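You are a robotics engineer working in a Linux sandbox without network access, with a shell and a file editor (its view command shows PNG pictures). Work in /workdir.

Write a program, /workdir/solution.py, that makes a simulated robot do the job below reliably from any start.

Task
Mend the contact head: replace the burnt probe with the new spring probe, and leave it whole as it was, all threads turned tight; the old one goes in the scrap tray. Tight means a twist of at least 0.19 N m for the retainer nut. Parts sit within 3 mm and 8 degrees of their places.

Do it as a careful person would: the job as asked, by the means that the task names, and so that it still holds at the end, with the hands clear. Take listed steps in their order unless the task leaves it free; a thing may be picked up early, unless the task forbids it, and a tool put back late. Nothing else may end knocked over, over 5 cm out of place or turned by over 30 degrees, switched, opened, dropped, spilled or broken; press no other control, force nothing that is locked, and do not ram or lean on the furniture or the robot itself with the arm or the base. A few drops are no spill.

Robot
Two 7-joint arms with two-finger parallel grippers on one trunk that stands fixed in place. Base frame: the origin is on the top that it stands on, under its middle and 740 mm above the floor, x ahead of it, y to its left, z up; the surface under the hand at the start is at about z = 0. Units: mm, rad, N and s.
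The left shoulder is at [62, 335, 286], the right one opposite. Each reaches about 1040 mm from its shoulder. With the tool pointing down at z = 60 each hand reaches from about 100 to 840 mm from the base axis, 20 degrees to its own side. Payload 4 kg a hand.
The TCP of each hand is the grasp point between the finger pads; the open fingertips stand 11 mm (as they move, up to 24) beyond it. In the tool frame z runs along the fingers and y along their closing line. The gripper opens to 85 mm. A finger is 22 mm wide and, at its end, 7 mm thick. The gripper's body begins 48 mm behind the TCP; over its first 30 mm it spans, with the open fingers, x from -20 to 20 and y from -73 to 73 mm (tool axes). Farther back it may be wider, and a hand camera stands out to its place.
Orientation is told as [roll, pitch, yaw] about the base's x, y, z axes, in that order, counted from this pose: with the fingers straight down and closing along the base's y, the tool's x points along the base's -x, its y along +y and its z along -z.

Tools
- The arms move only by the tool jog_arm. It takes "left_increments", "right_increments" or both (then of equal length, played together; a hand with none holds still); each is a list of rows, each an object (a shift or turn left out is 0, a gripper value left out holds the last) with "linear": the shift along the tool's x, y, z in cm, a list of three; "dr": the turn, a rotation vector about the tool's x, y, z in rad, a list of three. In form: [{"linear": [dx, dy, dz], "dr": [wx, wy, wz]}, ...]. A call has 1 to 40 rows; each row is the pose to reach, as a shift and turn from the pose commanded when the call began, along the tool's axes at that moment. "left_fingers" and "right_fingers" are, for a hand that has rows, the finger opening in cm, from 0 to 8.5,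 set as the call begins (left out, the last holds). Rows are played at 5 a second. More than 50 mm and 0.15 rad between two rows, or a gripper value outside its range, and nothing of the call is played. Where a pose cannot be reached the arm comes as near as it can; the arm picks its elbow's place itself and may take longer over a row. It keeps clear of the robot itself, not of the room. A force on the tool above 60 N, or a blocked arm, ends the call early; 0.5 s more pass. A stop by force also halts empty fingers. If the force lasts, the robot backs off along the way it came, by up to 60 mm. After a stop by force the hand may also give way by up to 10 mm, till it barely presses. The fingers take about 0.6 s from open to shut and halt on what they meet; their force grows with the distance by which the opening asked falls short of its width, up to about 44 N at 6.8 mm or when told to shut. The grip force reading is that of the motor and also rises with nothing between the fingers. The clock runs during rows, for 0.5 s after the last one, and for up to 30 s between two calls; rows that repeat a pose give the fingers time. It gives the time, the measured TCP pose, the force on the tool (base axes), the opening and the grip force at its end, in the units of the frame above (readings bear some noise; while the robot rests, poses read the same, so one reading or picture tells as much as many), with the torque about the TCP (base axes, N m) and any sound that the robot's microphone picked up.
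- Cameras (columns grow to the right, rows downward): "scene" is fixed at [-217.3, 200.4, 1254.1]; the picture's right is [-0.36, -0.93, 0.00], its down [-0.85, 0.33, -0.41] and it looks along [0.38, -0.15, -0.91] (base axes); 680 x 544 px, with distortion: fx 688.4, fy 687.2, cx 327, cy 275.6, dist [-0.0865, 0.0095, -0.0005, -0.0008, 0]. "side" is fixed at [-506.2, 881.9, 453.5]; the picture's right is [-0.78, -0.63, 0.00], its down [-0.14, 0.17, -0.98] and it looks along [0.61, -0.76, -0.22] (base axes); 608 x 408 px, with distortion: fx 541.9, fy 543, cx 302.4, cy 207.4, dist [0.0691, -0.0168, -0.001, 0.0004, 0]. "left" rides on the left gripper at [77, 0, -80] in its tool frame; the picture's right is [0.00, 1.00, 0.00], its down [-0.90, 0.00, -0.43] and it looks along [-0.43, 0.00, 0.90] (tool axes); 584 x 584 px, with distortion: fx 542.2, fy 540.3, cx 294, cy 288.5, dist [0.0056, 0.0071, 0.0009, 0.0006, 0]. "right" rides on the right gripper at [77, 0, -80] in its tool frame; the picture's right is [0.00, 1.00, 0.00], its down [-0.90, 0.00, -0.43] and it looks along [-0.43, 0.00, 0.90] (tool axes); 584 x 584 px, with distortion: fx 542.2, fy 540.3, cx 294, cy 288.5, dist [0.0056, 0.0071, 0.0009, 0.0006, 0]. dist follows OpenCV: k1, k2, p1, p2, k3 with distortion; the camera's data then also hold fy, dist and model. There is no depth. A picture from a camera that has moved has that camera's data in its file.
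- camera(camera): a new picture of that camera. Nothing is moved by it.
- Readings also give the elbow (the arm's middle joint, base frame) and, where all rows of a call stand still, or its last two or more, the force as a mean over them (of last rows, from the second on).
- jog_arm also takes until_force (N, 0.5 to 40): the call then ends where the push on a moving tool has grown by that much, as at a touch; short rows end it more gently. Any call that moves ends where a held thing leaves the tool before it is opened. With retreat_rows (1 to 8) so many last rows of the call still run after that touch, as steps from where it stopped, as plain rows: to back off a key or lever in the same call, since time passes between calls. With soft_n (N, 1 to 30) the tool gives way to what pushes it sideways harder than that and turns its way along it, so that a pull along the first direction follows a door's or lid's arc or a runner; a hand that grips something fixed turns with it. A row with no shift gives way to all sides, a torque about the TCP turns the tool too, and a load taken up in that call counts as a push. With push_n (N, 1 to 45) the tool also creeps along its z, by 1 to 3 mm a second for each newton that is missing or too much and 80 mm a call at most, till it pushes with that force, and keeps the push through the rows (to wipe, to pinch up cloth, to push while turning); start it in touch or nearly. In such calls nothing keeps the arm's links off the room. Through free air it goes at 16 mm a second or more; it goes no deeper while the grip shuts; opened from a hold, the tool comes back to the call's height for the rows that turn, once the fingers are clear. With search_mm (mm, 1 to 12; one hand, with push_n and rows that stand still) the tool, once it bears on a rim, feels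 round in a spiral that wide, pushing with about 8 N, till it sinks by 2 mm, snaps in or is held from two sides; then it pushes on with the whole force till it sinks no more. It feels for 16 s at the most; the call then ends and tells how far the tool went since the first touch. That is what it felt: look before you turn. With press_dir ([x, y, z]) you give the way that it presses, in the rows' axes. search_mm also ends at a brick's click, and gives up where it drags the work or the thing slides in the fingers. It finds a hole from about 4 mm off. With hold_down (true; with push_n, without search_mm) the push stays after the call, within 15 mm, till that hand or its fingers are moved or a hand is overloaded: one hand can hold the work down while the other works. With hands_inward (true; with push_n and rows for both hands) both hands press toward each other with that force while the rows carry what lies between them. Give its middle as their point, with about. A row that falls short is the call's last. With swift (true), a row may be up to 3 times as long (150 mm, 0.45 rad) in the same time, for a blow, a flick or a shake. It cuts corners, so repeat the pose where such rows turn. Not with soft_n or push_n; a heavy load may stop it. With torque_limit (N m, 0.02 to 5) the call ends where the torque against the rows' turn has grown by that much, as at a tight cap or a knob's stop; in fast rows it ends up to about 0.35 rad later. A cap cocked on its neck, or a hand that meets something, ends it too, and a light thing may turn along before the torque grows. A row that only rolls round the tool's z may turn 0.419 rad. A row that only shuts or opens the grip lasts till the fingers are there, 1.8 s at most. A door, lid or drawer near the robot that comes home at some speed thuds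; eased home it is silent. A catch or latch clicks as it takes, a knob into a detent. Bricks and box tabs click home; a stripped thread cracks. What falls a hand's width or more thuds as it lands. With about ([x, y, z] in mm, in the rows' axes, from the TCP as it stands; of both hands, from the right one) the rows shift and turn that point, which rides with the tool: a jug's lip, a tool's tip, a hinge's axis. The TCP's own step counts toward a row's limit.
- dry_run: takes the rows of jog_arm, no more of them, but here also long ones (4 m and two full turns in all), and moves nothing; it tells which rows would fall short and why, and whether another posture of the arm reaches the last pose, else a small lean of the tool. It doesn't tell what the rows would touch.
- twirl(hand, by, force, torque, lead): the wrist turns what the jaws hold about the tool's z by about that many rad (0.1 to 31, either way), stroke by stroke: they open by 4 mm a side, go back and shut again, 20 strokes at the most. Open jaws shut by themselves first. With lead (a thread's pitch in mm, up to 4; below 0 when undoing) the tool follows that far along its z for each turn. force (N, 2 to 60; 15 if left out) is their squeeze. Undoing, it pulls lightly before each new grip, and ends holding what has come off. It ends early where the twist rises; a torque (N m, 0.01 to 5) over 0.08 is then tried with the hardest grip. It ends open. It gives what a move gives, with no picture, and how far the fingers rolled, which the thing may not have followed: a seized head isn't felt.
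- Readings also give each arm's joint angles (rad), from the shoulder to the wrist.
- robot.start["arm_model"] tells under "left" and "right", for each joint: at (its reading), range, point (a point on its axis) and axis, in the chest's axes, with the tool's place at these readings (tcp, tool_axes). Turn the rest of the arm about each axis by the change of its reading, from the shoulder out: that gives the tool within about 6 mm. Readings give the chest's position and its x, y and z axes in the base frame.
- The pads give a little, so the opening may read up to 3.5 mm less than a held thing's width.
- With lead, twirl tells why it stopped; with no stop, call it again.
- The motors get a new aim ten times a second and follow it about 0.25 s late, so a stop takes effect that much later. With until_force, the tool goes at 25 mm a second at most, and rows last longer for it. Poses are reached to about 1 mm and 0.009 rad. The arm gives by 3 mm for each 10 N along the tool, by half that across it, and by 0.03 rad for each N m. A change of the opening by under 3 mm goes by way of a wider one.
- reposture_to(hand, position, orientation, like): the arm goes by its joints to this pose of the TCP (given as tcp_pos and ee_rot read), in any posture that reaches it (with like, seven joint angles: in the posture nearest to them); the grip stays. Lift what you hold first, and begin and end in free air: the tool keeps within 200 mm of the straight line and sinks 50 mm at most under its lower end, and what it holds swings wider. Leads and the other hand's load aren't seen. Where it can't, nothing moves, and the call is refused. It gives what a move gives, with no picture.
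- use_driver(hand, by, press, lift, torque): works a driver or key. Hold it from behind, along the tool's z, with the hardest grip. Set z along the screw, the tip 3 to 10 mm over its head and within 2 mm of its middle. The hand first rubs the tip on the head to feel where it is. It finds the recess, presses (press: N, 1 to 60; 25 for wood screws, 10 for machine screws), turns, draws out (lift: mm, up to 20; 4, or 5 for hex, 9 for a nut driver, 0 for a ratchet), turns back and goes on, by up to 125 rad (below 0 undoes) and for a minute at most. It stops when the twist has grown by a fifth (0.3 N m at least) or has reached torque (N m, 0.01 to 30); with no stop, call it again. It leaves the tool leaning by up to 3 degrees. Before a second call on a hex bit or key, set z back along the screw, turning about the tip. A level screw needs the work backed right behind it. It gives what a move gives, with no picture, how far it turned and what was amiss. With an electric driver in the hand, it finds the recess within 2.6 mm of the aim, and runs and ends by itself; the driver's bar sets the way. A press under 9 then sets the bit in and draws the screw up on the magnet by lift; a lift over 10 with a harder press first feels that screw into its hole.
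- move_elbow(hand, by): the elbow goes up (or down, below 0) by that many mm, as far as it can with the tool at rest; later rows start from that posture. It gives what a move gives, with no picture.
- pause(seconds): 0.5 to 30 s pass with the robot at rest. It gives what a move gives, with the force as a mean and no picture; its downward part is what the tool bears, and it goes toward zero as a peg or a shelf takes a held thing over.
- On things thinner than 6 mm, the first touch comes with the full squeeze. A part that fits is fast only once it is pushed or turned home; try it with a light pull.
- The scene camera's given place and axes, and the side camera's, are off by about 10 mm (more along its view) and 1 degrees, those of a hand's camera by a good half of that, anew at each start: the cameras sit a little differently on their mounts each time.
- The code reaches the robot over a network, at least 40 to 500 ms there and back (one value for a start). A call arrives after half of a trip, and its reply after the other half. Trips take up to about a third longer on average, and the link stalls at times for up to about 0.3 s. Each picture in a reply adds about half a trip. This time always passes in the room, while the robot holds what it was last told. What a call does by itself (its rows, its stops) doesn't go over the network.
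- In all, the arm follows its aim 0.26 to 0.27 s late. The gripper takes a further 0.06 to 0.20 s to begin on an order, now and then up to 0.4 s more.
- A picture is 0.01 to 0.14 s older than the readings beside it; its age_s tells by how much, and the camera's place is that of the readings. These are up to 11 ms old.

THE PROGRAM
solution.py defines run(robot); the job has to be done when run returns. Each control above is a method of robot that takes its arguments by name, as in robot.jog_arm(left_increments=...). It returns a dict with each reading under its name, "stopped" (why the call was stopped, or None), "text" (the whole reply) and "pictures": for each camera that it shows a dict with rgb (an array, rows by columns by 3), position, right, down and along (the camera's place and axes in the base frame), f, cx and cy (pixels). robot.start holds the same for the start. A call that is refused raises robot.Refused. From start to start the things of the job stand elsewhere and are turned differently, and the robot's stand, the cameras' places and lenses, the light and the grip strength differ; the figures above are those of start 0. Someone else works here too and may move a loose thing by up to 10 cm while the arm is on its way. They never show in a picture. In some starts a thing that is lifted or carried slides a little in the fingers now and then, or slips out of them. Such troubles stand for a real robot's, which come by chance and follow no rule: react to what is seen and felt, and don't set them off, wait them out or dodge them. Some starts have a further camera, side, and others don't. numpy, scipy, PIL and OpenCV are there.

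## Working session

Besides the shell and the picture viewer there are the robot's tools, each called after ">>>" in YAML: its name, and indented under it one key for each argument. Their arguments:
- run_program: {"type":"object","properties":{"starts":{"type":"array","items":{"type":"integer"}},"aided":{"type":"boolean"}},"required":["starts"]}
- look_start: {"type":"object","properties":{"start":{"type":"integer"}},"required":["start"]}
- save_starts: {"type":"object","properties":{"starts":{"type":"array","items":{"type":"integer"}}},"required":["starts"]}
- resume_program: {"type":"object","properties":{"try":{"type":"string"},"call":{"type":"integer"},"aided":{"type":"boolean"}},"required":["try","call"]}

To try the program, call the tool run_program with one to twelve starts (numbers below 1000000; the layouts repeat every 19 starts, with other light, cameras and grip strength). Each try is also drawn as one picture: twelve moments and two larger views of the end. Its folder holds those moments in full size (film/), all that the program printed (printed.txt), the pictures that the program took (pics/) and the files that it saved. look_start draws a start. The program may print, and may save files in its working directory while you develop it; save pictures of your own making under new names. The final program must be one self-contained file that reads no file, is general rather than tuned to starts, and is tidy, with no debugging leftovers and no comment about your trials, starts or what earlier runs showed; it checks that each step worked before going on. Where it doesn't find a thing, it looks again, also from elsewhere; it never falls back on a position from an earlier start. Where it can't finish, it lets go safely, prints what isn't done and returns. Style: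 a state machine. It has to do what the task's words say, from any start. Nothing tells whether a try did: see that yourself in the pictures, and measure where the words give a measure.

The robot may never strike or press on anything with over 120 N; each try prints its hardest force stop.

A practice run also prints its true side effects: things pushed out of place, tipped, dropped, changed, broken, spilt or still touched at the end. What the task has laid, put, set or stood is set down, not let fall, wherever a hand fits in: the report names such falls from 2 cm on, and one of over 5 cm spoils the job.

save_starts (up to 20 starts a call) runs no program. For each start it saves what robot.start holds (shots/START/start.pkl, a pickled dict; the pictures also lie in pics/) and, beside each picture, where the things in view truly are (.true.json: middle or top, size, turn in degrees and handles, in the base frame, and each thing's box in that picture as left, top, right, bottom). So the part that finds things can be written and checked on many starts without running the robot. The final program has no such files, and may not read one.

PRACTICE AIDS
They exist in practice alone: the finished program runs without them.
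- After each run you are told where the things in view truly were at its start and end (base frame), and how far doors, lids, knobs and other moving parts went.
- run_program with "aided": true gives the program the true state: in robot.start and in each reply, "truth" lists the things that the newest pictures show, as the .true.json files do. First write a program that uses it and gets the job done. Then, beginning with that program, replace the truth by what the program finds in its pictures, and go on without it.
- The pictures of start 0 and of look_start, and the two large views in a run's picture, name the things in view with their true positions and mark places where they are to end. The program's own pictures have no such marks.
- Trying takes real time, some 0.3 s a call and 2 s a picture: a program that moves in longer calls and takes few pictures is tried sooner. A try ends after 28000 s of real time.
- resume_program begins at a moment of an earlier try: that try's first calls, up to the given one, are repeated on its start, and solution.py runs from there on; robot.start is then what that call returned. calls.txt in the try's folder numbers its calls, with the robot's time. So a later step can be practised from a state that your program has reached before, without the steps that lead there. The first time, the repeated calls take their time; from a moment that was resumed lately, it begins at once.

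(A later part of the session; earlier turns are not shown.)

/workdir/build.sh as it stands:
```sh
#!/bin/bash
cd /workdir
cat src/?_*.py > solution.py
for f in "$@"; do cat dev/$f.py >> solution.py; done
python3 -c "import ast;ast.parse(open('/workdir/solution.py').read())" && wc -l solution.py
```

```bash
cd /workdir; cat src/h_hand.py
```

```text
# ---------------------------------------------------------------- handling parts

HOVER = 70.0     # the height over a grasp from which a part is looked at
SLIDE = 9.0      # how far a part may have slid down in the fingers
PITCH = 1.25     # of the nut's thread


def upright_grasps(part, pose, count, tilt=0.0):
    """So many stances, spread evenly round an upright part, that put the pads on it."""
    stances = np.array([[*pose[:3, 3], yaw_of(pose) + turn, tilt] for turn in np.arange(count) * 2 * np.pi / count])
    stances[:, 2] += part.tips + 11 * abs(np.sin(tilt)) + 6 * np.cos(tilt)
    stances[:, :3] -= (finger_tip(part.width) - 6) * tool_poses(stances)[:, :3, 2]
    return stances


def pokes(points, headings, tilts):
    """Stances that put the shut fingers' ends over these points, with their lowest corner at the points' heights."""
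    stances = np.c_[points, headings, tilts]
    stances[:, :3] -= finger_tip(0) * tool_poses(stances)[:, :3, 2]
    stances[:, 2] += points[:, 2] - tip_height(tool_poses(stances), 0)
    return stances


class Handler(Workplace):
    """Picks parts up, carries them and sets them down, and checks each of these."""

    def __init__(self, robot):
        super().__init__(robot)
        self.on_head = set()
        self.socket = 0.0                            # where along the head the burnt probe sits
        self.shunned = collections.deque(maxlen=3)   # places on the bench that have lately proved unfit for a part
        self.fumbles = 0                             # troubles since the fingers last got hold of a part

    def seat(self, part, turn=0.0):
        return self.where[HEAD] @ frame(self.socket if part in (OLD, NEW) else 0, 0, SEATS[part], turn)

    def mount(self, part, top=None):
        """Note that a part sits on the head, with its top at its proper height or at this one."""
        self.where[part] = self.seat(part)
        if top:
            self.where[part][2, 3] = top - part.size[2]
        self.on_head.add(part)

    def head_top(self):
        return max(piece[:, 2].max() for shape in (HEAD, *self.on_head) for piece in shape.at(self.where[shape]))

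    def feel_top(self, pose, point, below=12):
        """The height at which the shut fingers meet something near a point of a part; lower than it if they don't."""
        headings, tilts, _ = lattice(yaw_of(pose) + np.arange(4) * np.pi / 2, (0, 0.45, -0.45), [0]).T
        stances = pokes(np.tile(moved(pose, point), (len(tilts), 1)), headings, tilts)
        stances = stances[ranked(self.awkwardness(stances) + 30 * np.abs(tilts),
                                 self.arm.links(np.array([stances, raised(stances, HOVER)]))[2].min(0) > 0)]
        stance = stances[self.travel(raised(stances, HOVER), 0)]
        self.arm.feel_for(stance[2], below)
        height = moved(pose, point)[2] + self.arm.stance[2] - stance[2]
        self.arm.line(raised(stance, HOVER), 15)
        return height

    def feel_guard_on_head(self):
        """The heights felt over the two ends of the guard's seat."""
        return np.array([self.feel_top(self.seat(GUARD), [x, 0, GUARD.size[2]]) for x in (-50, 50)])

    # Taking

    def grasps(self, part, tilt=0.0):
        """The stances with room that put the pads on an upright part, the easiest first."""
        pose, mounted = self.where[part], part in self.on_head
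        stances = upright_grasps(part, pose, 24 if part is NUT or part.round and not mounted else 2, tilt)
        skip = [HEAD, *self.on_head] if mounted else [part]
        room = self.room(np.linspace(stances, raised(stances, HOVER), 4), hand_balls(part.opening), skip).min(0)
        sight = self.line_of_sight(raised(stances, HOVER), moved(pose, part.middle), skip)
        cost = self.awkwardness(stances) + 0.4 * np.maximum(0, 15 - room) + 0.15 * np.maximum(0, 15 - sight)
        if not part.round:
            cost += 2 * self.awkwardness(stance_of(self.seat(part) @ inverse(pose) @ tool_poses(stances)))
        return stances[ranked(cost, room > 2)]

    def take(self, part, tilt=0.0):
        """Take an upright part off the head or the bench."""
        stances = self.grasps(part, tilt)
        stance = stances[self.travel(raised(stances, HOVER), part.opening)]
        if part not in self.on_head:
            before = self.where[part]
            self.confirm(part)
            stance[:2] += self.where[part][:2, 3] - before[:2, 3]
            stance[3] += 0 if part.round else wrap(yaw_of(self.where[part]) - yaw_of(before))
        self.reach_down(part, stance)
        screwed = part is NUT and part in self.on_head
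        if screwed:
            self.unscrew()
        self.close_on(part)
        self.draw_out()
        if screwed:
            self.arm.unwind()

    def reach_down(self, part, stance):
        """Bring the open fingers from over a part down round it."""
        self.arm.line(raised(stance, HOVER), 5)
        self.arm.trim(raised(stance, HOVER))
        if self.arm.feel_down(stance[2], 6, 5):
            raise Trouble(f'the fingers met something over the {part.name}')
        self.arm.trim(stance)

    def nut_lifts(self):
        """Whether the nut between the fingers follows a light pull; if it does not, it is let go."""
        arm, level = self.arm, stance_of(self.arm.aim)
        arm.fingers(0)
        if not arm.lift(8, 1, until_force=4):
            return True
        arm.line(level, 2)
        arm.fingers(NUT.width + 10)
        return False

    def unscrew(self):
        """Turn the nut between the fingers till it is off its thread."""
        arm, pose = self.arm, self.where[NUT]
        gripped = arm.stance[2] - pose[2, 3]
        for _ in range(10):
            if pose[2, 3] < NUT_ON_STUD - 1 or not self.nut_lifts():
                arm.twirl(by=-31, force=25, lead=-PITCH)
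            pose[2, 3] = arm.stance[2] - gripped
            if arm.width < NUT.width + 3:
                return
        raise Trouble('the nut does not come off its thread', weight=4)

    def close_on(self, part):
        self.arm.fingers(0)
        grip, axis = part.pinched(inverse(self.arm.pose) @ self.where[part])
        if abs(self.arm.width - part.size[axis]) > 3.5:
            raise Trouble(f'the fingers did not close on the {part.name}')
        self.load, self.grip, self.span, self.fumbles = part, grip, part.size[axis], 0
        self.on_head.discard(part)
        del self.where[part]

    def load_pose(self):
        return self.arm.pose @ self.grip

    def holding(self):
        return self.arm.width > self.span - 4

    def check_hold(self):
        if not self.holding():
            raise Trouble(f'the {self.load.name} has left the fingers')

    def draw_out(self):
        """Lift the load straight up, clear of the head if it is at the head; let it be if it sticks."""
        part, corners = self.load, moved(self.load_pose(), self.load.corners)
        at_head = gaps(moved(self.load_pose(), part.filling) * [1, 1, 0], HEAD.solids(self.where[HEAD])).min() < 5
        rise = max(6.0, (self.head_top() + 4 if at_head else 16) - corners[:, 2].min())
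        if self.arm.lift(rise, 4, until_force=20):
            self.release(8)
            raise Trouble(f'the {part.name} does not come free')
        self.arm.lift(14, 10)
        self.check_hold()

    # Setting down

    def holds_for(self, poses):
        """The stances that bring the load to these poses."""
        return stance_of(poses @ inverse(self.grip))

    def bring_over(self, poses, height):
        """Carry the load to this height over the first of these poses that can be got to; gives that pose."""
        pose = poses[self.travel(raised(self.holds_for(poses), height))]
        self.check_hold()
        return pose

    def release(self, by):
        part, self.load = self.load, None
        self.where[part] = self.load_pose()
        self.arm.fingers(min(WIDE_OPEN, self.span + by))

    def let_go(self):
        """Open the fingers on a load that rests, and leave it upward."""
        self.release(FINGER_PLAY)
        self.arm.lift(HOVER, 15)

    def set_down(self, pose):
        """Lower the load from over a pose on a level surface till it rests there, and leave it."""
        part, stance = self.load, self.holds_for(pose)
        touched = self.arm.feel_for(stance[2], 25)
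        self.check_hold()
        early = self.arm.stance[2] - stance[2]
        if not touched or early > SLIDE:
            self.shunned.append(pose[:3, 3])
            self.grip = inverse(self.arm.pose) @ frame(z=-np.clip(early, -20, 20)) @ self.load_pose()
            raise Trouble(f'the {part.name} did not come to rest where it should')
        reached = self.load_pose()
        self.let_go()
        self.where[part] = frame(yaw=yaw_of(reached @ inverse(pose))) @ pose
        self.where[part][:2, 3] = reached[:2, 3]

    def remoteness(self, places):
        """How hard it is for an upright hand to look and work over each of these places."""
        stances = np.array([np.c_[places + [0, 0, 150], self.arm.azimuth(places) + twist, np.zeros(len(places))]
                            for twist in (-1.6, 0, 1.6)])
        room = clearance(self.arm, stances, hand_balls(WIDE_OPEN), self.robot_solids()).min(0)
        return 2 * np.maximum(0, 60 - room) + 500 * np.maximum(0, 0.3 - self.arm.links(stances)[2].min(0))

    def parking_places(self, rest):
        """Poses like this one on bare bench near the head where the load is in nothing's way, the best first."""
        part, head = self.load, self.where[HEAD]
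        ticks = np.arange(-396, 397, 18)
        places = moved(head, lattice(ticks, ticks, [0]))
        for place in self.shunned:
            places = places[length(places[:, :2] - place[:2]) > 50]
        turns = [frame(yaw=self.arm.stance[3] - self.holds_for(rest)[3] + yaw) @ rest for yaw in np.arange(8) * np.pi / 4]
        poses = np.tile(turns, (len(places), 1, 1))
        poses[:, :3, 3] += np.repeat(places, len(turns), axis=0)
        ring = np.r_[outer_points(part.at(rest), 12), inner_points(part.at(rest)) * [1, 1, 0]]
        stances, rings = self.holds_for(poses), carried(poses @ inverse(rest), ring)
        apart = gaps(rings, TRUNK + [solid for shape, pose in self.where.items() for solid in shape.solids(pose)]).min(-1)
        if NEW in self.where and NEW not in self.on_head:
            apart = np.minimum(apart, gaps(rings, NEW.solids(self.where[NEW])).min(-1) - 30)
        slack = self.arm.links(np.array([stances, raised(stances, HOVER)]))[2].min(0)
        cost = (np.repeat(length(places - head[:3, 3]) + self.remoteness(places), len(turns))
                + 25 * self.awkwardness(stances) + 4 * np.maximum(0, 45 - apart) + 300 * np.maximum(0, 0.5 - slack))

        best = ranked(cost, (apart > 12) & (slack > 0))[:3000]
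        poses, stances, bare = poses[best], stances[best], self.bare(rings[best]).all(-1)
        room = self.room(np.linspace(stances, raised(stances, HOVER), 3), hand_balls(self.span + FINGER_PLAY)).min(0)
        sight = self.line_of_sight(raised(stances, HOVER), poses[:, :3, 3] * [1, 1, 0], ())
        return poses[ranked(cost[best] + 4 * (np.maximum(0, 40 - room) + np.maximum(0, 30 - sight)), bare & (room > 16))]

    def put_on_head(self, turns, rest):
        """Lower the load onto the head, turned by one of these angles; its underside has to sink to the height rest."""
        arm, part = self.arm, self.load
        seats = np.array([self.seat(part, turn) for turn in turns])
        seats[:, 2, 3] = rest
        cost = self.awkwardness(self.holds_for(seats)) + (0 if part.round else 10 * np.asarray(turns))
        over = self.head_top() + 8 - rest
        stance = self.holds_for(self.bring_over(seats[np.argsort(cost)], over + 10))
        arm.line(raised(stance, over), 5)
        arm.trim(raised(stance, over))
        arm.snapped = False
        for attempt in range(4):
            if attempt:
                arm.play([arm.aim] * 3, push_n=8, search_mm=4)
            touched = arm.feel_down(stance[2] - 6, 5)
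            self.check_hold()
            if not touched:
                break
            if part is not GUARD and arm.stance[2] < stance[2] + SLIDE:
                return
            if part is GUARD and (arm.snapped or arm.stance[2] < stance[2] + 4.5):
                arm.feel_down(stance[2] - 10, 20, 1)
                return
        raise Trouble(f'the {part.name} does not go into its place')
```

```bash
cd /workdir; cat src/i_keep.py
```

```text
# ---------------------------------------------------------------- retrieving parts that have fallen or moved

PUSHES = 2500   # how many random pushes are weighed for one that is made


def landings(part, grips, span):
    """A part's rests, the nearest to upright first, and for each grip and rest the gap that stays under the hand."""
    rests = np.array([part.turned(rest, spin) for rest in part.rests for spin in (0, np.pi)])
    tools = rests @ inverse(grips)[..., None, :, :]
    return rests, np.where(np.abs(stance_of(tools)[..., 4]) < 0.92, bench_gap(tools, span), -999)


class Retriever(Handler):
    """Finds a part that is not where it should be and stands it up again, in several turns if need be."""

    def __init__(self, robot):
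        super().__init__(robot)
        self.random = np.random.default_rng(0)

    def find(self, part):
        """Find out where and how a part lies, and whether it sits on the head; gives whether that is sure."""
        seat, felt = self.seat(part), False
        self.on_head.discard(part)
        if part is GUARD and length(moved(self.where[part], part.middle)[:2] - seat[:2, 3]) < 90:
            last = self.where.pop(part)
            try:
                tops = self.feel_guard_on_head()
            finally:
                self.where[part] = last
            over = tops - SEATS[part] - part.size[2]
            if np.all(np.abs(over - 3) < 6):
                self.mount(part, tops.mean())
                return True
            felt = over.max() > -6
        seats = {GUARD: [], NUT: [seat, seat @ frame(z=NUT_ON_STUD - SEATS[NUT])]}.get(part, [seat])
        sighting = self.locate(part, seats, felt)
        pose = self.where[part]
        offset = inverse(seat) @ pose
        if length(offset[:2, 3]) < 4 and abs(offset[2, 3]) < 12 and offset[2, 2] > 0.98:
            self.mount(part, self.feel_top(seat, [0, 0, 28]) if part is NUT else None)
        elif part is GUARD and np.abs(pose[2, 1:3]).max() > 0.98 and self.on_bench(part):
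            with contextlib.suppress(NoWay):
                return self.feel_how_guard_rests(sighting)
        return True

    def feel_how_guard_rests(self, sighting):
        """Pictures of the clear guard leave it open which side is up; gives whether its height tells."""
        (upright, _), _, (on_side, _), _ = sighting.at_rest(self.solids([GUARD]))
        _, wide, high = GUARD.size
        top = self.feel_top(upright, [0, 0, high], high - wide + 10)
        if abs(top - wide) < 3:
            self.where[GUARD] = GUARD.likeness(on_side, self.where[GUARD])
        elif abs(top - high) < 3 or top < wide:
            self.where[GUARD] = GUARD.turned(upright, roll=np.pi * (top < wide))
        else:
            return False
        return True

    def in_tray(self, part):
        middle = moved(inverse(self.where[TRAY]) @ self.where[part], part.middle)
        return bool(np.all(np.abs(middle) < [57, 42, 32]))

    def stands_free(self, part):
        """Whether a part stands upright on the bench with room to grasp it; if so, its pose is set level."""
        pose = self.where[part]
        if pose[2, 2] < 0.99 or not self.on_bench(part):
            return False
        self.where[part] = frame(*moved(pose, part.middle)[:2], 0, yaw_of(pose))
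        return len(self.grasps(part)) > 0

    def pinches_at(self, part, pose, heading):
        """Random pinches at one heading that clear the bench: their stances, their costs and the part's width in them.

        The cost tells above all how far from upright the part can then be set down.
        """
        count, level = 1200, tool_poses([*moved(pose, part.middle), heading, 0])
        grip, axis = part.pinched(inverse(level) @ pose)
        squared, span = level @ grip, part.size[axis]
        holds, tip = moved(squared, part.holds[axis]), finger_tip(span)
        stances = np.c_[self.random.choice(holds, count), np.full(count, heading), self.random.uniform(-0.9, 1.15, count)]
        pads = self.random.uniform([-9, 0, tip - 28], [9, 0, tip], (count, 3))
        stances[:, :3] -= np.einsum('nij,nj->ni', tool_poses(stances)[:, :3, :3], pads)
        stances[:, 2] += np.maximum(0, 1.8 - tip_height(tool_poses(stances), span))
        tools = tool_poses(stances)

        x, _, z = np.moveaxis(carried(inverse(tools), holds), -1, 0)
        contact = np.clip(np.minimum.reduce([11 - np.abs(x), tip - z, z - tip + 36]), 0, 4).sum(1)
        x, _, z = np.moveaxis(carried(inverse(tools), moved(squared, part.filling)), -1, 0)
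        in_palm = ((np.abs(x) < 20) & (z < tip - 40)).any(1)
        gap = landings(part, inverse(tools) @ squared, span)[1]
        rank = (gap > 1.5).argmax(1)
        gap = gap[np.arange(count), rank]
        cost = 100 * (rank // 2) + 30 / np.sqrt(1 + contact) + np.maximum(0, 5 - gap)
        best = ranked(cost, (contact > 4) & ~in_palm & (gap > 1.5) & (bench_gap(tools, span) > 1.5))
        return stances[best], cost[best], span

    def pinches(self, part, pose):
        """The like for each heading from which a part at this pose can be pinched."""
        if part.round and abs(pose[2, 2]) > 0.95:
            headings = np.arange(16) * np.pi / 8
        else:
            headings = [np.arctan2(pose[0, axis], -pose[1, axis]) + turn
                        for axis in (1, 2) if abs(pose[2, axis]) < 0.6 for turn in (0, np.pi)]
        return [self.pinches_at(part, pose, heading) for heading in headings]

    def best_pinches(self, part):
        """The stances, the best first, and the opening of the best set of pinches that have room where a part lies."""
        pose, choice = self.where[part], (np.inf, [], 0)
        plays = (FINGER_PLAY, 10) if self.on_bench(part) else (2 * FINGER_PLAY, FINGER_PLAY, 10)
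        for (stances, cost, span), play in itertools.product(self.pinches(part, pose), plays):
            opening, cost = min(WIDE_OPEN, span + play), cost + self.awkwardness(stances) + 0.3 * (plays[0] - play)
            ways = np.linspace(stances, raised(stances, HOVER), 5)
            room = np.minimum(self.room(ways, hand_balls(opening), [part]).min(0), self.room(stances, hand_balls(span), [part]))
            own = clearance(self.arm, ways, hand_balls(opening), part.solids(pose)).min(0)
            cost += 0.5 * np.maximum(0, 12 - room)
            best = ranked(cost, (room > 1.5) & (own > 0))
            if len(best) and cost[best[0]] < choice[0]:
                choice = cost[best[0]], stances[best], opening
        return choice[1:]

    def sequels(self, part, rest):
        """Some of the stances that would bring a part on from a rest."""
        if rest[2, 2] > 0.99:
            return upright_grasps(part, rest, 12 if part.round else 2)
        stances, cost = (np.concatenate(column) for column in list(zip(*self.pinches(part, rest)))[:2])
        return self.random.choice(stances[cost < cost.min() + 15], 24)

    def put_aside(self):
        """Set the load down on free bench as near to upright as the grip allows, with room for taking it again."""
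        part = self.load
        rests, gap = landings(part, self.grip, self.span)
        for rest in rests[gap >= min(0.0, gap.max())]:
            places = self.parking_places(rest)
            if len(places):
                stances = stance_of((places @ inverse(rest))[:, None] @ tool_poses(self.sequels(part, rest)))
                room = self.room(np.array([stances, raised(stances, HOVER)]), hand_balls(part.opening)).min(0)
                fit = np.minimum(((room > 14) & (self.arm.links(stances)[2] > 0.1)).mean(1), 0.2)
                return self.set_down(self.bring_over(places[np.argsort(-fit, kind='stable')], 50))
        raise Trouble(f'there is no bare place for the {part.name}')

    def tumble(self, part):
        """Pinch a part as it lies and put it aside; gives whether there was a pinch for it."""
        stances, opening = self.best_pinches(part)
        if len(stances):
            self.shunned.append(moved(self.where[part], part.middle))
            self.reach_down(part, stances[self.travel(raised(stances, HOVER), opening)])
            self.close_on(part)
            self.draw_out()
            self.put_aside()
        return len(stances) > 0

    def push(self, part, points, angles):
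        """Push a part with the shut fingers at one of these points, each in its direction; gives whether one had room.

        The push that leads to open bench in easy reach is the best.
        """
        count, balls, filling = len(points), hand_balls(0), moved(self.where[part], part.filling[::3])
        touches = pokes(np.maximum(points, [-np.inf, -np.inf, 2]), self.random.uniform(0, 2 * np.pi, count),
                        self.random.choice([0, 0, -0.4, 0.4], count))
        ways = np.c_[np.cos(angles), np.sin(angles), np.zeros((count, 3))]
        starts, ends = touches - ways * self.random.uniform(15, 60, (count, 1)), touches + ways * 25
        room = np.minimum(self.room(np.linspace(starts, raised(starts, HOVER), 5), balls).min(0) - 3,
                          self.room(np.linspace(starts, ends, 8), balls, [part]).min(0))
        solids = self.solids([part])
        freedom = sum(np.minimum(gaps(filling + ways[:, None, :3] * shift, solids).min(1), 30) for shift in (8, 20, 40))
        middle = filling.mean(0)
        outward = np.sign(length(middle[:2] - self.arm.shoulder[:2]) - 500) * np.cos(angles - self.arm.azimuth(middle))
        cost = 3 * self.awkwardness(starts) + 0.2 * length(ends - starts) + 20 * np.abs(starts[:, 4]) + 8 * outward - freedom
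        best = ranked(cost, room > 2)
        if len(best):
            index = best[self.travel(raised(starts[best], HOVER), 0)]
            self.reach_down(part, starts[index])
            self.arm.line(ends[index], 4, until_force=8)
            self.arm.lift(HOVER, 10)
        return len(best) > 0

    def nudge(self, part):
        """Push a part a little way; gives whether there was room for it."""
        points = self.random.choice(moved(self.where[part], part.filling), PUSHES)
        return self.push(part, points + self.random.uniform([-5, -5, -12], [5, 5, -4], (PUSHES, 3)),
                         self.random.uniform(0, 2 * np.pi, PUSHES))

    def topple(self, part):
        """Push the retainer over if it stands on its edge; gives whether it does and there was room for that."""
        pose = self.where[part]
        if part is not RETAINER or abs(pose[2, 1]) < 0.98 or not self.on_bench(part):
            return False
        points = moved(pose, part.middle + np.outer(self.random.uniform(-25, 25, PUSHES), [1, 0, 0])) + [0, 0, 7]
        return self.push(part, points, yaw_of(pose) + self.random.choice([-np.pi / 2, np.pi / 2], PUSHES))

    def make_room(self, part):
        """Put aside another part that stands close by this one; gives whether there was one."""
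        filling = moved(self.where[part], part.filling)
        for other in (GUARD, NUT, RETAINER):
            close = other not in (part, *self.on_head) and gaps(filling, other.solids(self.where[other])).min() < 35
            if close and self.find(other) and self.stands_free(other):
                self.shunned.append(self.where[other][:3, 3])
                self.take(other)
                self.put_aside()
                return True
        return False

    def free_hand(self):
        """End up with an empty hand over everything."""
        arm = self.arm
        arm.settle()
        arm.aim = tool_poses(arm.stance)
        if self.load and self.holding():
            self.draw_out()
            self.put_aside()
        else:
            if self.load:
                self.where[self.load], self.load = self.load_pose(), None
            arm.fingers(min(WIDE_OPEN, arm.width + 8))
        arm.rise(220)

    def try_remedies(self, part, remedies):
        """Apply the first of these remedies for which there is room and a way; gives whether there was one."""
        for remedy in remedies:
            try:
                if remedy(part):
                    return True
            except NoWay:
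                if self.load:
                    raise
        return False

    def retrieve(self, part, blocked):
        """Find a part and get it to where it can be taken, unless it is the burnt probe and lies in the tray.

        A part to which the way was blocked is moved in any case, and one that stays a riddle is nudged first.
        """
        riddle = self.fumbles % 3 == 0 and self.fumbles > 0
        for _ in range(8):
            riddle |= not self.find(part)
            if part in self.on_head or part is OLD and self.in_tray(part):
                return
            if self.stands_free(part) and not (riddle or blocked):
                return
            if not self.try_remedies(part, [self.nudge] * riddle + [self.topple, self.tumble, self.make_room, self.nudge]):
                break
            riddle = blocked = False
            self.arm.rise(220)
        raise Trouble(f'the {part.name} cannot be stood up', weight=4)
```

```bash
cd /workdir; cat src/j_job.py
```

```text
# ---------------------------------------------------------------- the job

TIGHT = 0.19     # N m
PATIENCE = 20    # the weight of troubles after which the job is given up

# The states in their order, each with the part that it handles.
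STEPS = {'find_head': None, 'ready_arms': None, 'survey': None, 'calibrate_camera': None, 'find_tray_and_spare': None,
         'remove_guard': GUARD, 'remove_nut': NUT, 'remove_retainer': RETAINER, 'find_burnt_probe': None,
         'scrap_burnt_probe': OLD, 'fit_new_probe': NEW, 'fit_retainer': RETAINER, 'fit_nut': NUT,
         'tighten_nut': NUT, 'fit_guard': GUARD, 'withdraw': None}


class Job(Retriever):
    """The state machine. Each state does one step, checks it and names the next state.

    A trouble in any state leads to recover, and from there back to that state.
    """

    def __init__(self, robot):
        super().__init__(robot)
        self.interrupted = None   # the state in which there last was trouble
        self.blocked = False      # whether that was for want of a way for the empty hand

    def run(self):
        state, patience = self.find_head, PATIENCE
        while state:
            try:
                state = state()
            except (Trouble, self.robot.Refused) as trouble:
                print(f'Trouble: {trouble}.')
                self.interrupted = self.interrupted if state == self.recover else state
                self.blocked = isinstance(trouble, NoWay) and not self.load
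                self.fumbles += 1
                patience -= getattr(trouble, 'weight', 1)
                state = self.recover if patience > 0 else self.give_up

    def recover(self):
        self.free_hand()
        part = STEPS[self.interrupted.__name__]
        if part:
            self.retrieve(part, self.blocked)
        return self.interrupted

    def give_up(self):
        def leave_it_below():
            if self.load:
                self.arm.feel_down(0, 4, 3)
                self.let_go()
            self.arm.rise()

        for way_out in (self.free_hand, leave_it_below):
            try:
                way_out()
            except (Trouble, self.robot.Refused) as trouble:
                print(f'Trouble: {trouble}.')
        names = list(STEPS)
        print('Not done:', ', '.join(names[names.index(self.interrupted.__name__):]).replace('_', ' '))

    # Getting to know the bench

    def first_views(self):
        """Batches of views for finding the head: those at hand, one past the raised arms, then of the whole bench."""
        arms = {arm.side: arm for arm in (self.arm, self.idle)}
        if not self.interrupted:
            yield [View(picture, arms.get(name)) for name, picture in self.robot.start['pictures'].items() if name != 'side']
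        for arm in arms.values():
            arm.park()
        yield [View(self.robot.camera(camera='scene')['pictures']['scene'])]
        self.arm.ready()
        for view, _ in self.sweep(self.arm.home[:3], 350):
            yield [view]

    def find_head(self):
        self.where = {}
        for views in self.first_views():
            pose, score = max((search([view], head_marks(), (400, 0), 640, 5, np.arange(0, np.pi, 0.1)) for view in views),
                              key=lambda found: found[1])
            if score > GOOD_SCORE[HEAD]:
                self.place_head(pose)
                return self.ready_arms
        raise Trouble('the contact head is not to be seen', weight=10)

    def place_head(self, pose):
        """Note the pose of the whole head with all that sits on it."""
        self.where[HEAD] = pose
        for probe, socket in zip(SEATED, SOCKETS):
            self.where[probe] = pose @ frame(socket, 0, SEATS[OLD])
        self.on_head = set(SEATED)
        for part in (RETAINER, NUT, GUARD):
            self.mount(part)
        self.measure_bench()

    def find_leaflet(self):
        views = self.overviews
        pose, score = search(views, leaflet_marks(), self.where[HEAD][:2, 3], 420, 10, np.arange(0, 2 * np.pi, 0.07))
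        if score > GOOD_SCORE[LEAFLET]:
            self.where[LEAFLET] = refine(LEAFLET, pose, views, (), (30, 30, 0.1), (24, 10, 4))[0]

    def ready_arms(self):
        self.idle.park()
        self.arm.ready()
        return self.survey

    def survey(self):
        rough = self.where[HEAD]
        self.overviews = []
        for along in (0, -220, 220):
            self.overview(moved(rough, [along, 0, 0]))
        if not self.overviews:
            raise Trouble('the hand cannot get over the contact head', weight=5)
        head, score = search(self.overviews, head_marks(), rough[:2, 3], 100, 3, np.arange(0, np.pi, 0.04))
        if score < GOOD_SCORE[HEAD]:
            if self.interrupted:
                raise Trouble('the contact head is not where it seemed to be', weight=5)
            self.interrupted = self.survey
            return self.find_head
        self.place_head(head)
        self.find_leaflet()
        return self.calibrate_camera

    def calibrate_camera(self):
        head, views = self.where[HEAD], []
        azimuth = self.arm.azimuth(head[:3, 3])
        twists = sorted(wrap(yaw_of(head) + (np.arange(8) + 0.4 * self.fumbles) * np.pi / 4 - azimuth))
        for index, twist in enumerate(twists):
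            kinds = [(0.44, 290, 10), (0.0, 215, 30)][::1 if index % 2 else -1] + [(0.2, 290, 10), (-0.3, 240, 30)]
            views.append(self.look_from(np.concatenate([
                self.viewpoints(moved(head, [0, 0, z]), distance, [azimuth + twist], tilt) for tilt, distance, z in kinds])))
        views = [view for view in views if view]
        head, share = calibrate(self.arm, head, self.overviews + views)
        if len(views) < 3 or share < 0.7:
            raise Trouble('the head does not look as it should', weight=3)
        self.place_head(head)
        self.overviews += views
        self.find_leaflet()
        return self.find_tray_and_spare

    def find_tray_and_spare(self):
        centre = self.where[HEAD][:2, 3]
        if not self.spot(TRAY, self.overviews, centre, 420):
            self.find_tray()
        self.spot(BLOCK, self.overviews, centre, 420)
        if not self.spot(NEW, self.overviews, centre, 420):
            self.where[NEW] = self.where[HEAD]
            self.locate(NEW, [])
        return self.remove_guard

    # Opening the head

    def remove(self, part):
        if part in self.on_head:
            self.take(part)
            self.put_aside()
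            self.confirm(part)

    def remove_guard(self):
        self.remove(GUARD)
        return self.remove_nut

    def remove_nut(self):
        self.remove(NUT)
        return self.remove_retainer

    def remove_retainer(self):
        self.remove(RETAINER)
        return self.find_burnt_probe

    def brass_at_sockets(self):
        """How much brass shows at each socket of the open head, from one side after another."""
        head = self.where[HEAD]
        headings = yaw_of(head) + np.pi / 2 + np.array([0, np.pi, 0.5, np.pi + 0.5, -0.5, np.pi - 0.5])
        stances = self.viewpoints(moved(head, [0, 0, 60]), 190, headings, 0.0)
        for stance in stances[np.argsort(self.awkwardness(stances) + [0, 0, 1, 1, 1, 1])]:
            view = self.look_from(stance[None])
            if view:
                brass, shown = view.colour('brass'), view.open_to_view()
                masks = [view.cover([moved(head, drum(5, 48, 62, x))]) * shown for x in SOCKETS]
                yield np.array([(brass * mask).sum() / max(mask.sum(), 1) for mask in masks])

    def find_burnt_probe(self):
        for brass in self.brass_at_sockets():
            if brass.min() < 0.4 * np.sort(brass)[1]:
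                self.socket, burnt = SOCKETS[brass.argmin()], SEATED[brass.argmin()]
                self.on_head.remove(burnt)
                del self.where[burnt]
                self.mount(OLD)
                return self.scrap_burnt_probe
        raise Trouble('no probe stands out as burnt', weight=8)

    def tray_places(self, grip):
        """Poses in the tray that the burnt probe can be stood at in this grip, the best first."""
        tray = self.where[TRAY]
        poses = np.array([tray @ frame(x, y, TRAY.FLOOR, turn) for x in (0, -15, 15, -30, 30) for y in (0, -12, 12)
                          for turn in np.arange(24) * np.pi / 12])
        stances = stance_of(poses @ inverse(grip))
        room = self.room(np.linspace(stances, raised(stances, HOVER), 3), hand_balls(OLD.opening)).min(0)
        cost = length(poses[:, :2, 3] - tray[:2, 3]) / 10 + self.awkwardness(stances) + 0.5 * np.maximum(0, 14 - room)
        return poses[ranked(cost, room > 6)]

    def tilt_for_tray(self):
        """The least tilt of the hand with which it can both take the burnt probe and stand it in the tray."""
        for tilt in (0.0, 0.2, -0.2, 0.35, -0.35, 0.5, -0.5):
            for stance in self.grasps(OLD, tilt)[:1]:
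                if len(self.tray_places(inverse(tool_poses(stance)) @ self.where[OLD])) >= 12:
                    return tilt
        raise Trouble('the scrap tray is out of reach', weight=4)

    def scrap_burnt_probe(self):
        self.find_tray()
        if self.in_tray(OLD):
            return self.fit_new_probe
        self.take(OLD, self.tilt_for_tray())
        self.set_down(self.bring_over(self.tray_places(self.grip), 50))
        self.confirm(OLD)
        return self.scrap_burnt_probe

    # Closing the head

    def fit(self, part):
        """Take a part, put it into its seat and leave it there."""
        self.take(part)
        self.put_on_head((0, np.pi), SEATS[part])
        self.let_go()
        self.mount(part)

    def fit_new_probe(self):
        self.fit(NEW)
        index = SOCKETS.index(self.socket)
        if not any(brass[index] > 0.6 * np.median(brass) for brass in self.brass_at_sockets()):
            raise Trouble('the new probe is not in its socket')
        return self.fit_retainer

    def fit_retainer(self):
        self.fit(RETAINER)
        seat = self.where[RETAINER]
        pose, share = refine(RETAINER, seat, [self.arm.look()])
        if share < 0.5 or length(pose[:2, 3] - seat[:2, 3]) > 3:
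            raise Trouble('the retainer is not in its seat')
        return self.fit_nut

    def fit_nut(self):
        self.take(NUT)
        self.put_on_head(np.arange(12) * np.pi / 6, NUT_ON_STUD)
        return self.tighten_nut

    def nut_resists(self):
        """Whether the nut between the fingers stands a twist that is well over tight."""
        arm = self.arm
        arm.fingers(0)
        stopped = arm.play([arm.aim @ frame(yaw=0.01 * row) for row in range(1, 31)], torque_limit=1.3 * TIGHT)
        twist = abs(arm.moment[2])
        arm.fingers(NUT.width + 10)
        return 'torque' in stopped or twist > 1.1 * TIGHT

    def tighten_nut(self):
        if self.load is not NUT:
            return self.fit_nut
        self.load = None
        self.mount(NUT)
        if not any('stopped' in self.arm.twirl(by=31, force=15, lead=PITCH, torque=1.6 * TIGHT) and self.nut_resists()
                   for _ in range(10)):
            raise Trouble('the nut does not get tight')
        self.arm.lift(HOVER, 15)
        if abs(self.feel_top(self.seat(NUT), [0, 0, NUT.size[2]]) - SEATS[NUT] - NUT.size[2]) > 1.8:
            raise Trouble('the nut is not down on the retainer')
        return self.fit_guard

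    def fit_guard(self):
        self.fit(GUARD)
        if np.abs(self.feel_guard_on_head() - SEATS[GUARD] - GUARD.size[2]).max() > 1.8:
            raise Trouble('the guard is not down in its seat')
        return self.withdraw

    def withdraw(self):
        self.arm.rise()


def run(robot):
    Job(robot).run()
```

```bash
cd /workdir; ./build.sh hook two drop; cat dev/hook.py dev/two.py dev/drop.py
```

```text
2250 solution.py


# ---- development hook
import pickle, time, traceback, functools
np.set_printoptions(precision=2, suppress=True, linewidth=220)
_log=open('log.txt','w'); _S=dict(t=0,job=None,truth=None,n=0,pics=[],troubles=[],share=0,score=0,seen={})
def L(*a): print('%6.1f'%_S['t'],*a,file=_log,flush=True)
_print=print
def print(*a,**k):
    if 'file' in k: return _print(*a,**k)
    L('PRINT',_S.get('state'),*a); _print('%d %s'%(_S['t'],_S.get('state')),' '.join(map(str,a)).replace('Trouble: ','').replace('the right arm was stopped: stopped in ','').replace('; the commanded pose is now the measured one','')[:110])
_NAMES={'guard':'probe guard','nut':'retainer nut','retainer':'probe retainer','burnt probe':'burnt probe','new probe':'spring probe','scrap tray':'scrap tray','spares block':'spares block'}
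def _true(shape,truth=None):
    truth=truth or _S['truth']
    if not truth or shape.name not in _NAMES: return None
    c=[t for t in truth if t['name']==_NAMES[shape.name] and 'foot_top_z' in t]
    if shape is NEW:
        j=_S['job']; h=inverse(j.where[HEAD]); k=[]
        for t in c:
            p=moved(h,t['centre'])
            if abs(p[1])<2 and abs(t['foot_top_z'][0]-32)<2 and any(abs(p[0]-x)<2 and x!=j.socket for x in SOCKETS): continue
            k.append(t)
        c=k
    return c[0] if c else None
def _ts(t): return None if t is None else (t['centre'],t['yaw'],t['tilt'],t['foot_top_z'])
def _inhand(r):
    j=_S['job']
    if not j.load or not r.get('truth'): return ''
    t=_true(j.load,r['truth'])
    if not t: return ''
    h=j.arm.side; R=Rotation.from_euler('xyz',r[h+'_ee_rot']).as_matrix()@READING_AXES
    return 'IN%s tilt %s'%(np.round(R.T@(np.array(t['centre'])-r[h+'_tcp_pos'])-moved(j.grip,j.load.middle),1),t['tilt'])
class _R:
    def __init__(s,r): s.r=r; s.start=r.start; s.Refused=r.Refused; _S['truth']=r.start.get('truth')
    def __getattr__(s,name):
        def f(**kw):
            _S['n']+=1
            try: r=getattr(s.r,name)(**kw)
            except s.r.Refused as e: L('REFUSED',name,str(e)[:300]); raise
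            if 'time' in r: _S['t']=r['time']
            if name=='camera': _S['truth']=r.get('truth'); _S['pic']=r['pictures'][kw['camera']]
            else:
                h=_S['job'].arm.side
                extra=[l[:120] for l in r['text'].split('\n') if l and not l.startswith(('left_','right_','chest','time','left joints','right joints'))]
                opts={k.replace(h+'_','').replace('increments','n'):(np.round(v,2).item() if isinstance(v,float) else v if 'incre' not in k else len(v)) for k,v in kw.items() if k not in('like','orientation','position')}
                a=Rotation.from_euler('xyz',r[h+'_ee_rot']).as_matrix()@READING_AXES
                if name!='pause' or extra or abs(r[h+'_moment'][2])>0.1: L('   #%d'%_S['n'],name,opts,r[h+'_tcp_pos'],np.array([np.arctan2(a[0,1],-a[1,1]),np.arctan2(a[2,0],-a[2,2])]),_inhand(r),'w',r[h+'_width'],'F',r[h+'_force'],'Mz',r[h+'_moment'][2],'q',np.array(r[h+'_joint angles'])[[1,2,5,6]],extra or '')
            return r
        return f
_look=Arm.look
def look(self):
    v=_look(self); j=_S['job']
    _S['pics'].append(dict(n=_S['n'],picture={k:x for k,x in _S['pic'].items() if k!='rgb'},tool=self.pose.copy(),width=self.width,side=self.side,mount=self.mount.copy(),truth=_S['truth'],state=_S.get('state'),
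        where={k.name:p.copy() for k,p in j.where.items()},load=j.load and j.load.name,grip=j.grip))
    for t in _S['truth'] or []:
        if 'tilt' in t: _S['seen'][t['name']]=t
    v.n=_S['n']; L('  look #%d'%_S['n'],self.stance); return v
Arm.look=look
def _wrap(cls,name,after,before=None):
    f=getattr(cls,name)
    @functools.wraps(f)
    def g(self,*a,**k):
        if before: before(self,*a,**k)
        r='RAISED'
        try: r=f(self,*a,**k); return r
        finally: after(self,r,*a,**k)
    setattr(cls,name,g)
def _ps(p): return None if p is None else np.r_[p[:3,3],np.degrees(yaw_of(p))]
def _pp(part,p): return None if p is None else (moved(p,part.middle).round(1).tolist(),round(np.degrees(yaw_of(p))),round(np.degrees(np.arccos(np.clip(p[2,2],-1,1)))))
_wrap(Workplace,'confirm',lambda s,r,part:L('  confirm',part.name,r or 'ok',_pp(part,s.where[part]),'share %.2f'%_S['share'],'TRUE',_ts(_true(part))))
_wrap(Workplace,'spot',lambda s,r,shape,*a,**k:L('  spot',shape.name,r,_ps(s.where.get(shape)),'score %.2f share %.2f'%(_S['score'],_S['share']),'TRUE',_ts(_true(shape))))
_wrap(Workplace,'travel',lambda s,r,goals,*a,**k:r and L('  NO WAY' if r=='RAISED' else '  WAY %d'%r,len(goals),goals[:1]))
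_wrap(Workplace,'go_high',lambda s,r,goal,*a,**k:r and L('  HIGH',s.load and s.load.name))
_wrap(Workplace,'locate',lambda s,r,part,*a:L('  LOCATE',part.name,r if isinstance(r,str) else 'ok',_pp(part,s.where[part]),'TRUE',_ts(_true(part))))
_wrap(Handler,'feel_top',lambda s,r,*a:L('  feel_top',r))
_wrap(Sighting,'match',lambda s,r,pose:(_S.update(share=r),L('  match',s.part.name,len(s.views),_pp(s.part,pose),r if isinstance(r,str) else round(r,2))))
_wrap(Retriever,'tumble',lambda s,r,part:L('  TUMBLED',r,_pp(part,s.where.get(part))),lambda s,part:(L('  TUMBLE',part.name),_S.update(tumbles=_S.get('tumbles',0)+1)))
_wrap(Retriever,'make_room',lambda s,r,part:L('  MADE ROOM',r))
_wrap(Retriever,'push',lambda s,r,part,*a:L('  NUDGED',r),lambda s,part,*a:(L('  NUDGE',part.name),_S.update(nudges=_S.get('nudges',0)+1)))
_wrap(Retriever,'best_pinches',lambda s,r,part:L('  pinches',r if isinstance(r,str) else (len(r[0]),r[0][:1],r[1])))
_bs=Job.brass_at_sockets
def _brass(self):
    for b in _bs(self): L('  brass',b); yield b
Job.brass_at_sockets=_brass
_search,_align,_cal=search,align,calibrate
def search(*a,**k):
    r=_search(*a,**k); _S['score']=r[1]; _S['share']=0
    if len(a[1])>2: L('  search',_ps(r[0]),'%.2f'%r[1])
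    return r
def align(*a,**k):
    r=_align(*a,**k); _S['share']=r[1]; return r
def calibrate(arm,head,views):
    r=_cal(arm,head,views); L('  calibrate',len(views),_ps(r[0]),'share %.2f'%r[1],arm.mount[:3,3],'TRUE',_ts(_true(RETAINER))); return r
def _state(name):
    f=getattr(Job,name)
    @functools.wraps(f)
    def g(self):
        _S['state']=name; L('STATE',name,'(share %.2f)'%_S['share'])
        return f(self)
    setattr(Job,name,g)
for _n in [*STEPS,'recover','give_up']: _state(_n)
def run(robot):
    r=_R(robot); j=Job(r); _S['job']=j
    try: j.run()
    except Exception as e:
        L(traceback.format_exc()); print('EXC',repr(e)[:200])
    pickle.dump(_S['pics'],open('pics.pkl','wb'))
    _print('end',_S['state'],_S['t'],_S['n'],'tumbles',_S.get('tumbles',0),'nudges',_S.get('nudges',0),'cpu %d'%time.process_time())
_DROPS=2

# ---- deliberate drops (practice only)
_rng=np.random.default_rng()
_RANGES={'remove_guard':(50,260),'remove_nut':(15,220),'remove_retainer':(15,220),'scrap_burnt_probe':(30,260),'fit_new_probe':(30,260),'fit_retainer':(30,280),'fit_nut':(30,280),'fit_guard':(40,300)}
_S['plan']={str(k):_rng.uniform(*_RANGES[k]) for k in _rng.choice(list(_RANGES),_DROPS,replace=False)}
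_play=Arm.play
def _dropping_play(self,poses,opening=None,**stops):
    j=_S['job']; st=_S.get('state')
    if st not in _S['plan'] or not j.load or 'search_mm' in stops: return _play(self,poses,opening,**stops)
    way=np.cumsum(length(np.diff([self.aim[:3,3]]+[p[:3,3] for p in poses],axis=0)))
    if way[-1]<_S['plan'][st]:
        _S['plan'][st]-=way[-1]; return _play(self,poses,opening,**stops)
    k=int(np.searchsorted(way,_S['plan'].pop(st)))
    r=k and _play(self,poses[:k],opening,**stops)
    if r: return r
    L('  DROP',j.load.name,'at',self.pose[:3,3])
    _play(self,poses[k:k+2],min(85,self.width+(30 if self.width<50 else 14)))
    self.aim=self.pose.copy(); j.where[j.load],j.load=j.load_pose(),None
    raise Trouble('dropped on purpose')
Arm.play=_dropping_play
```

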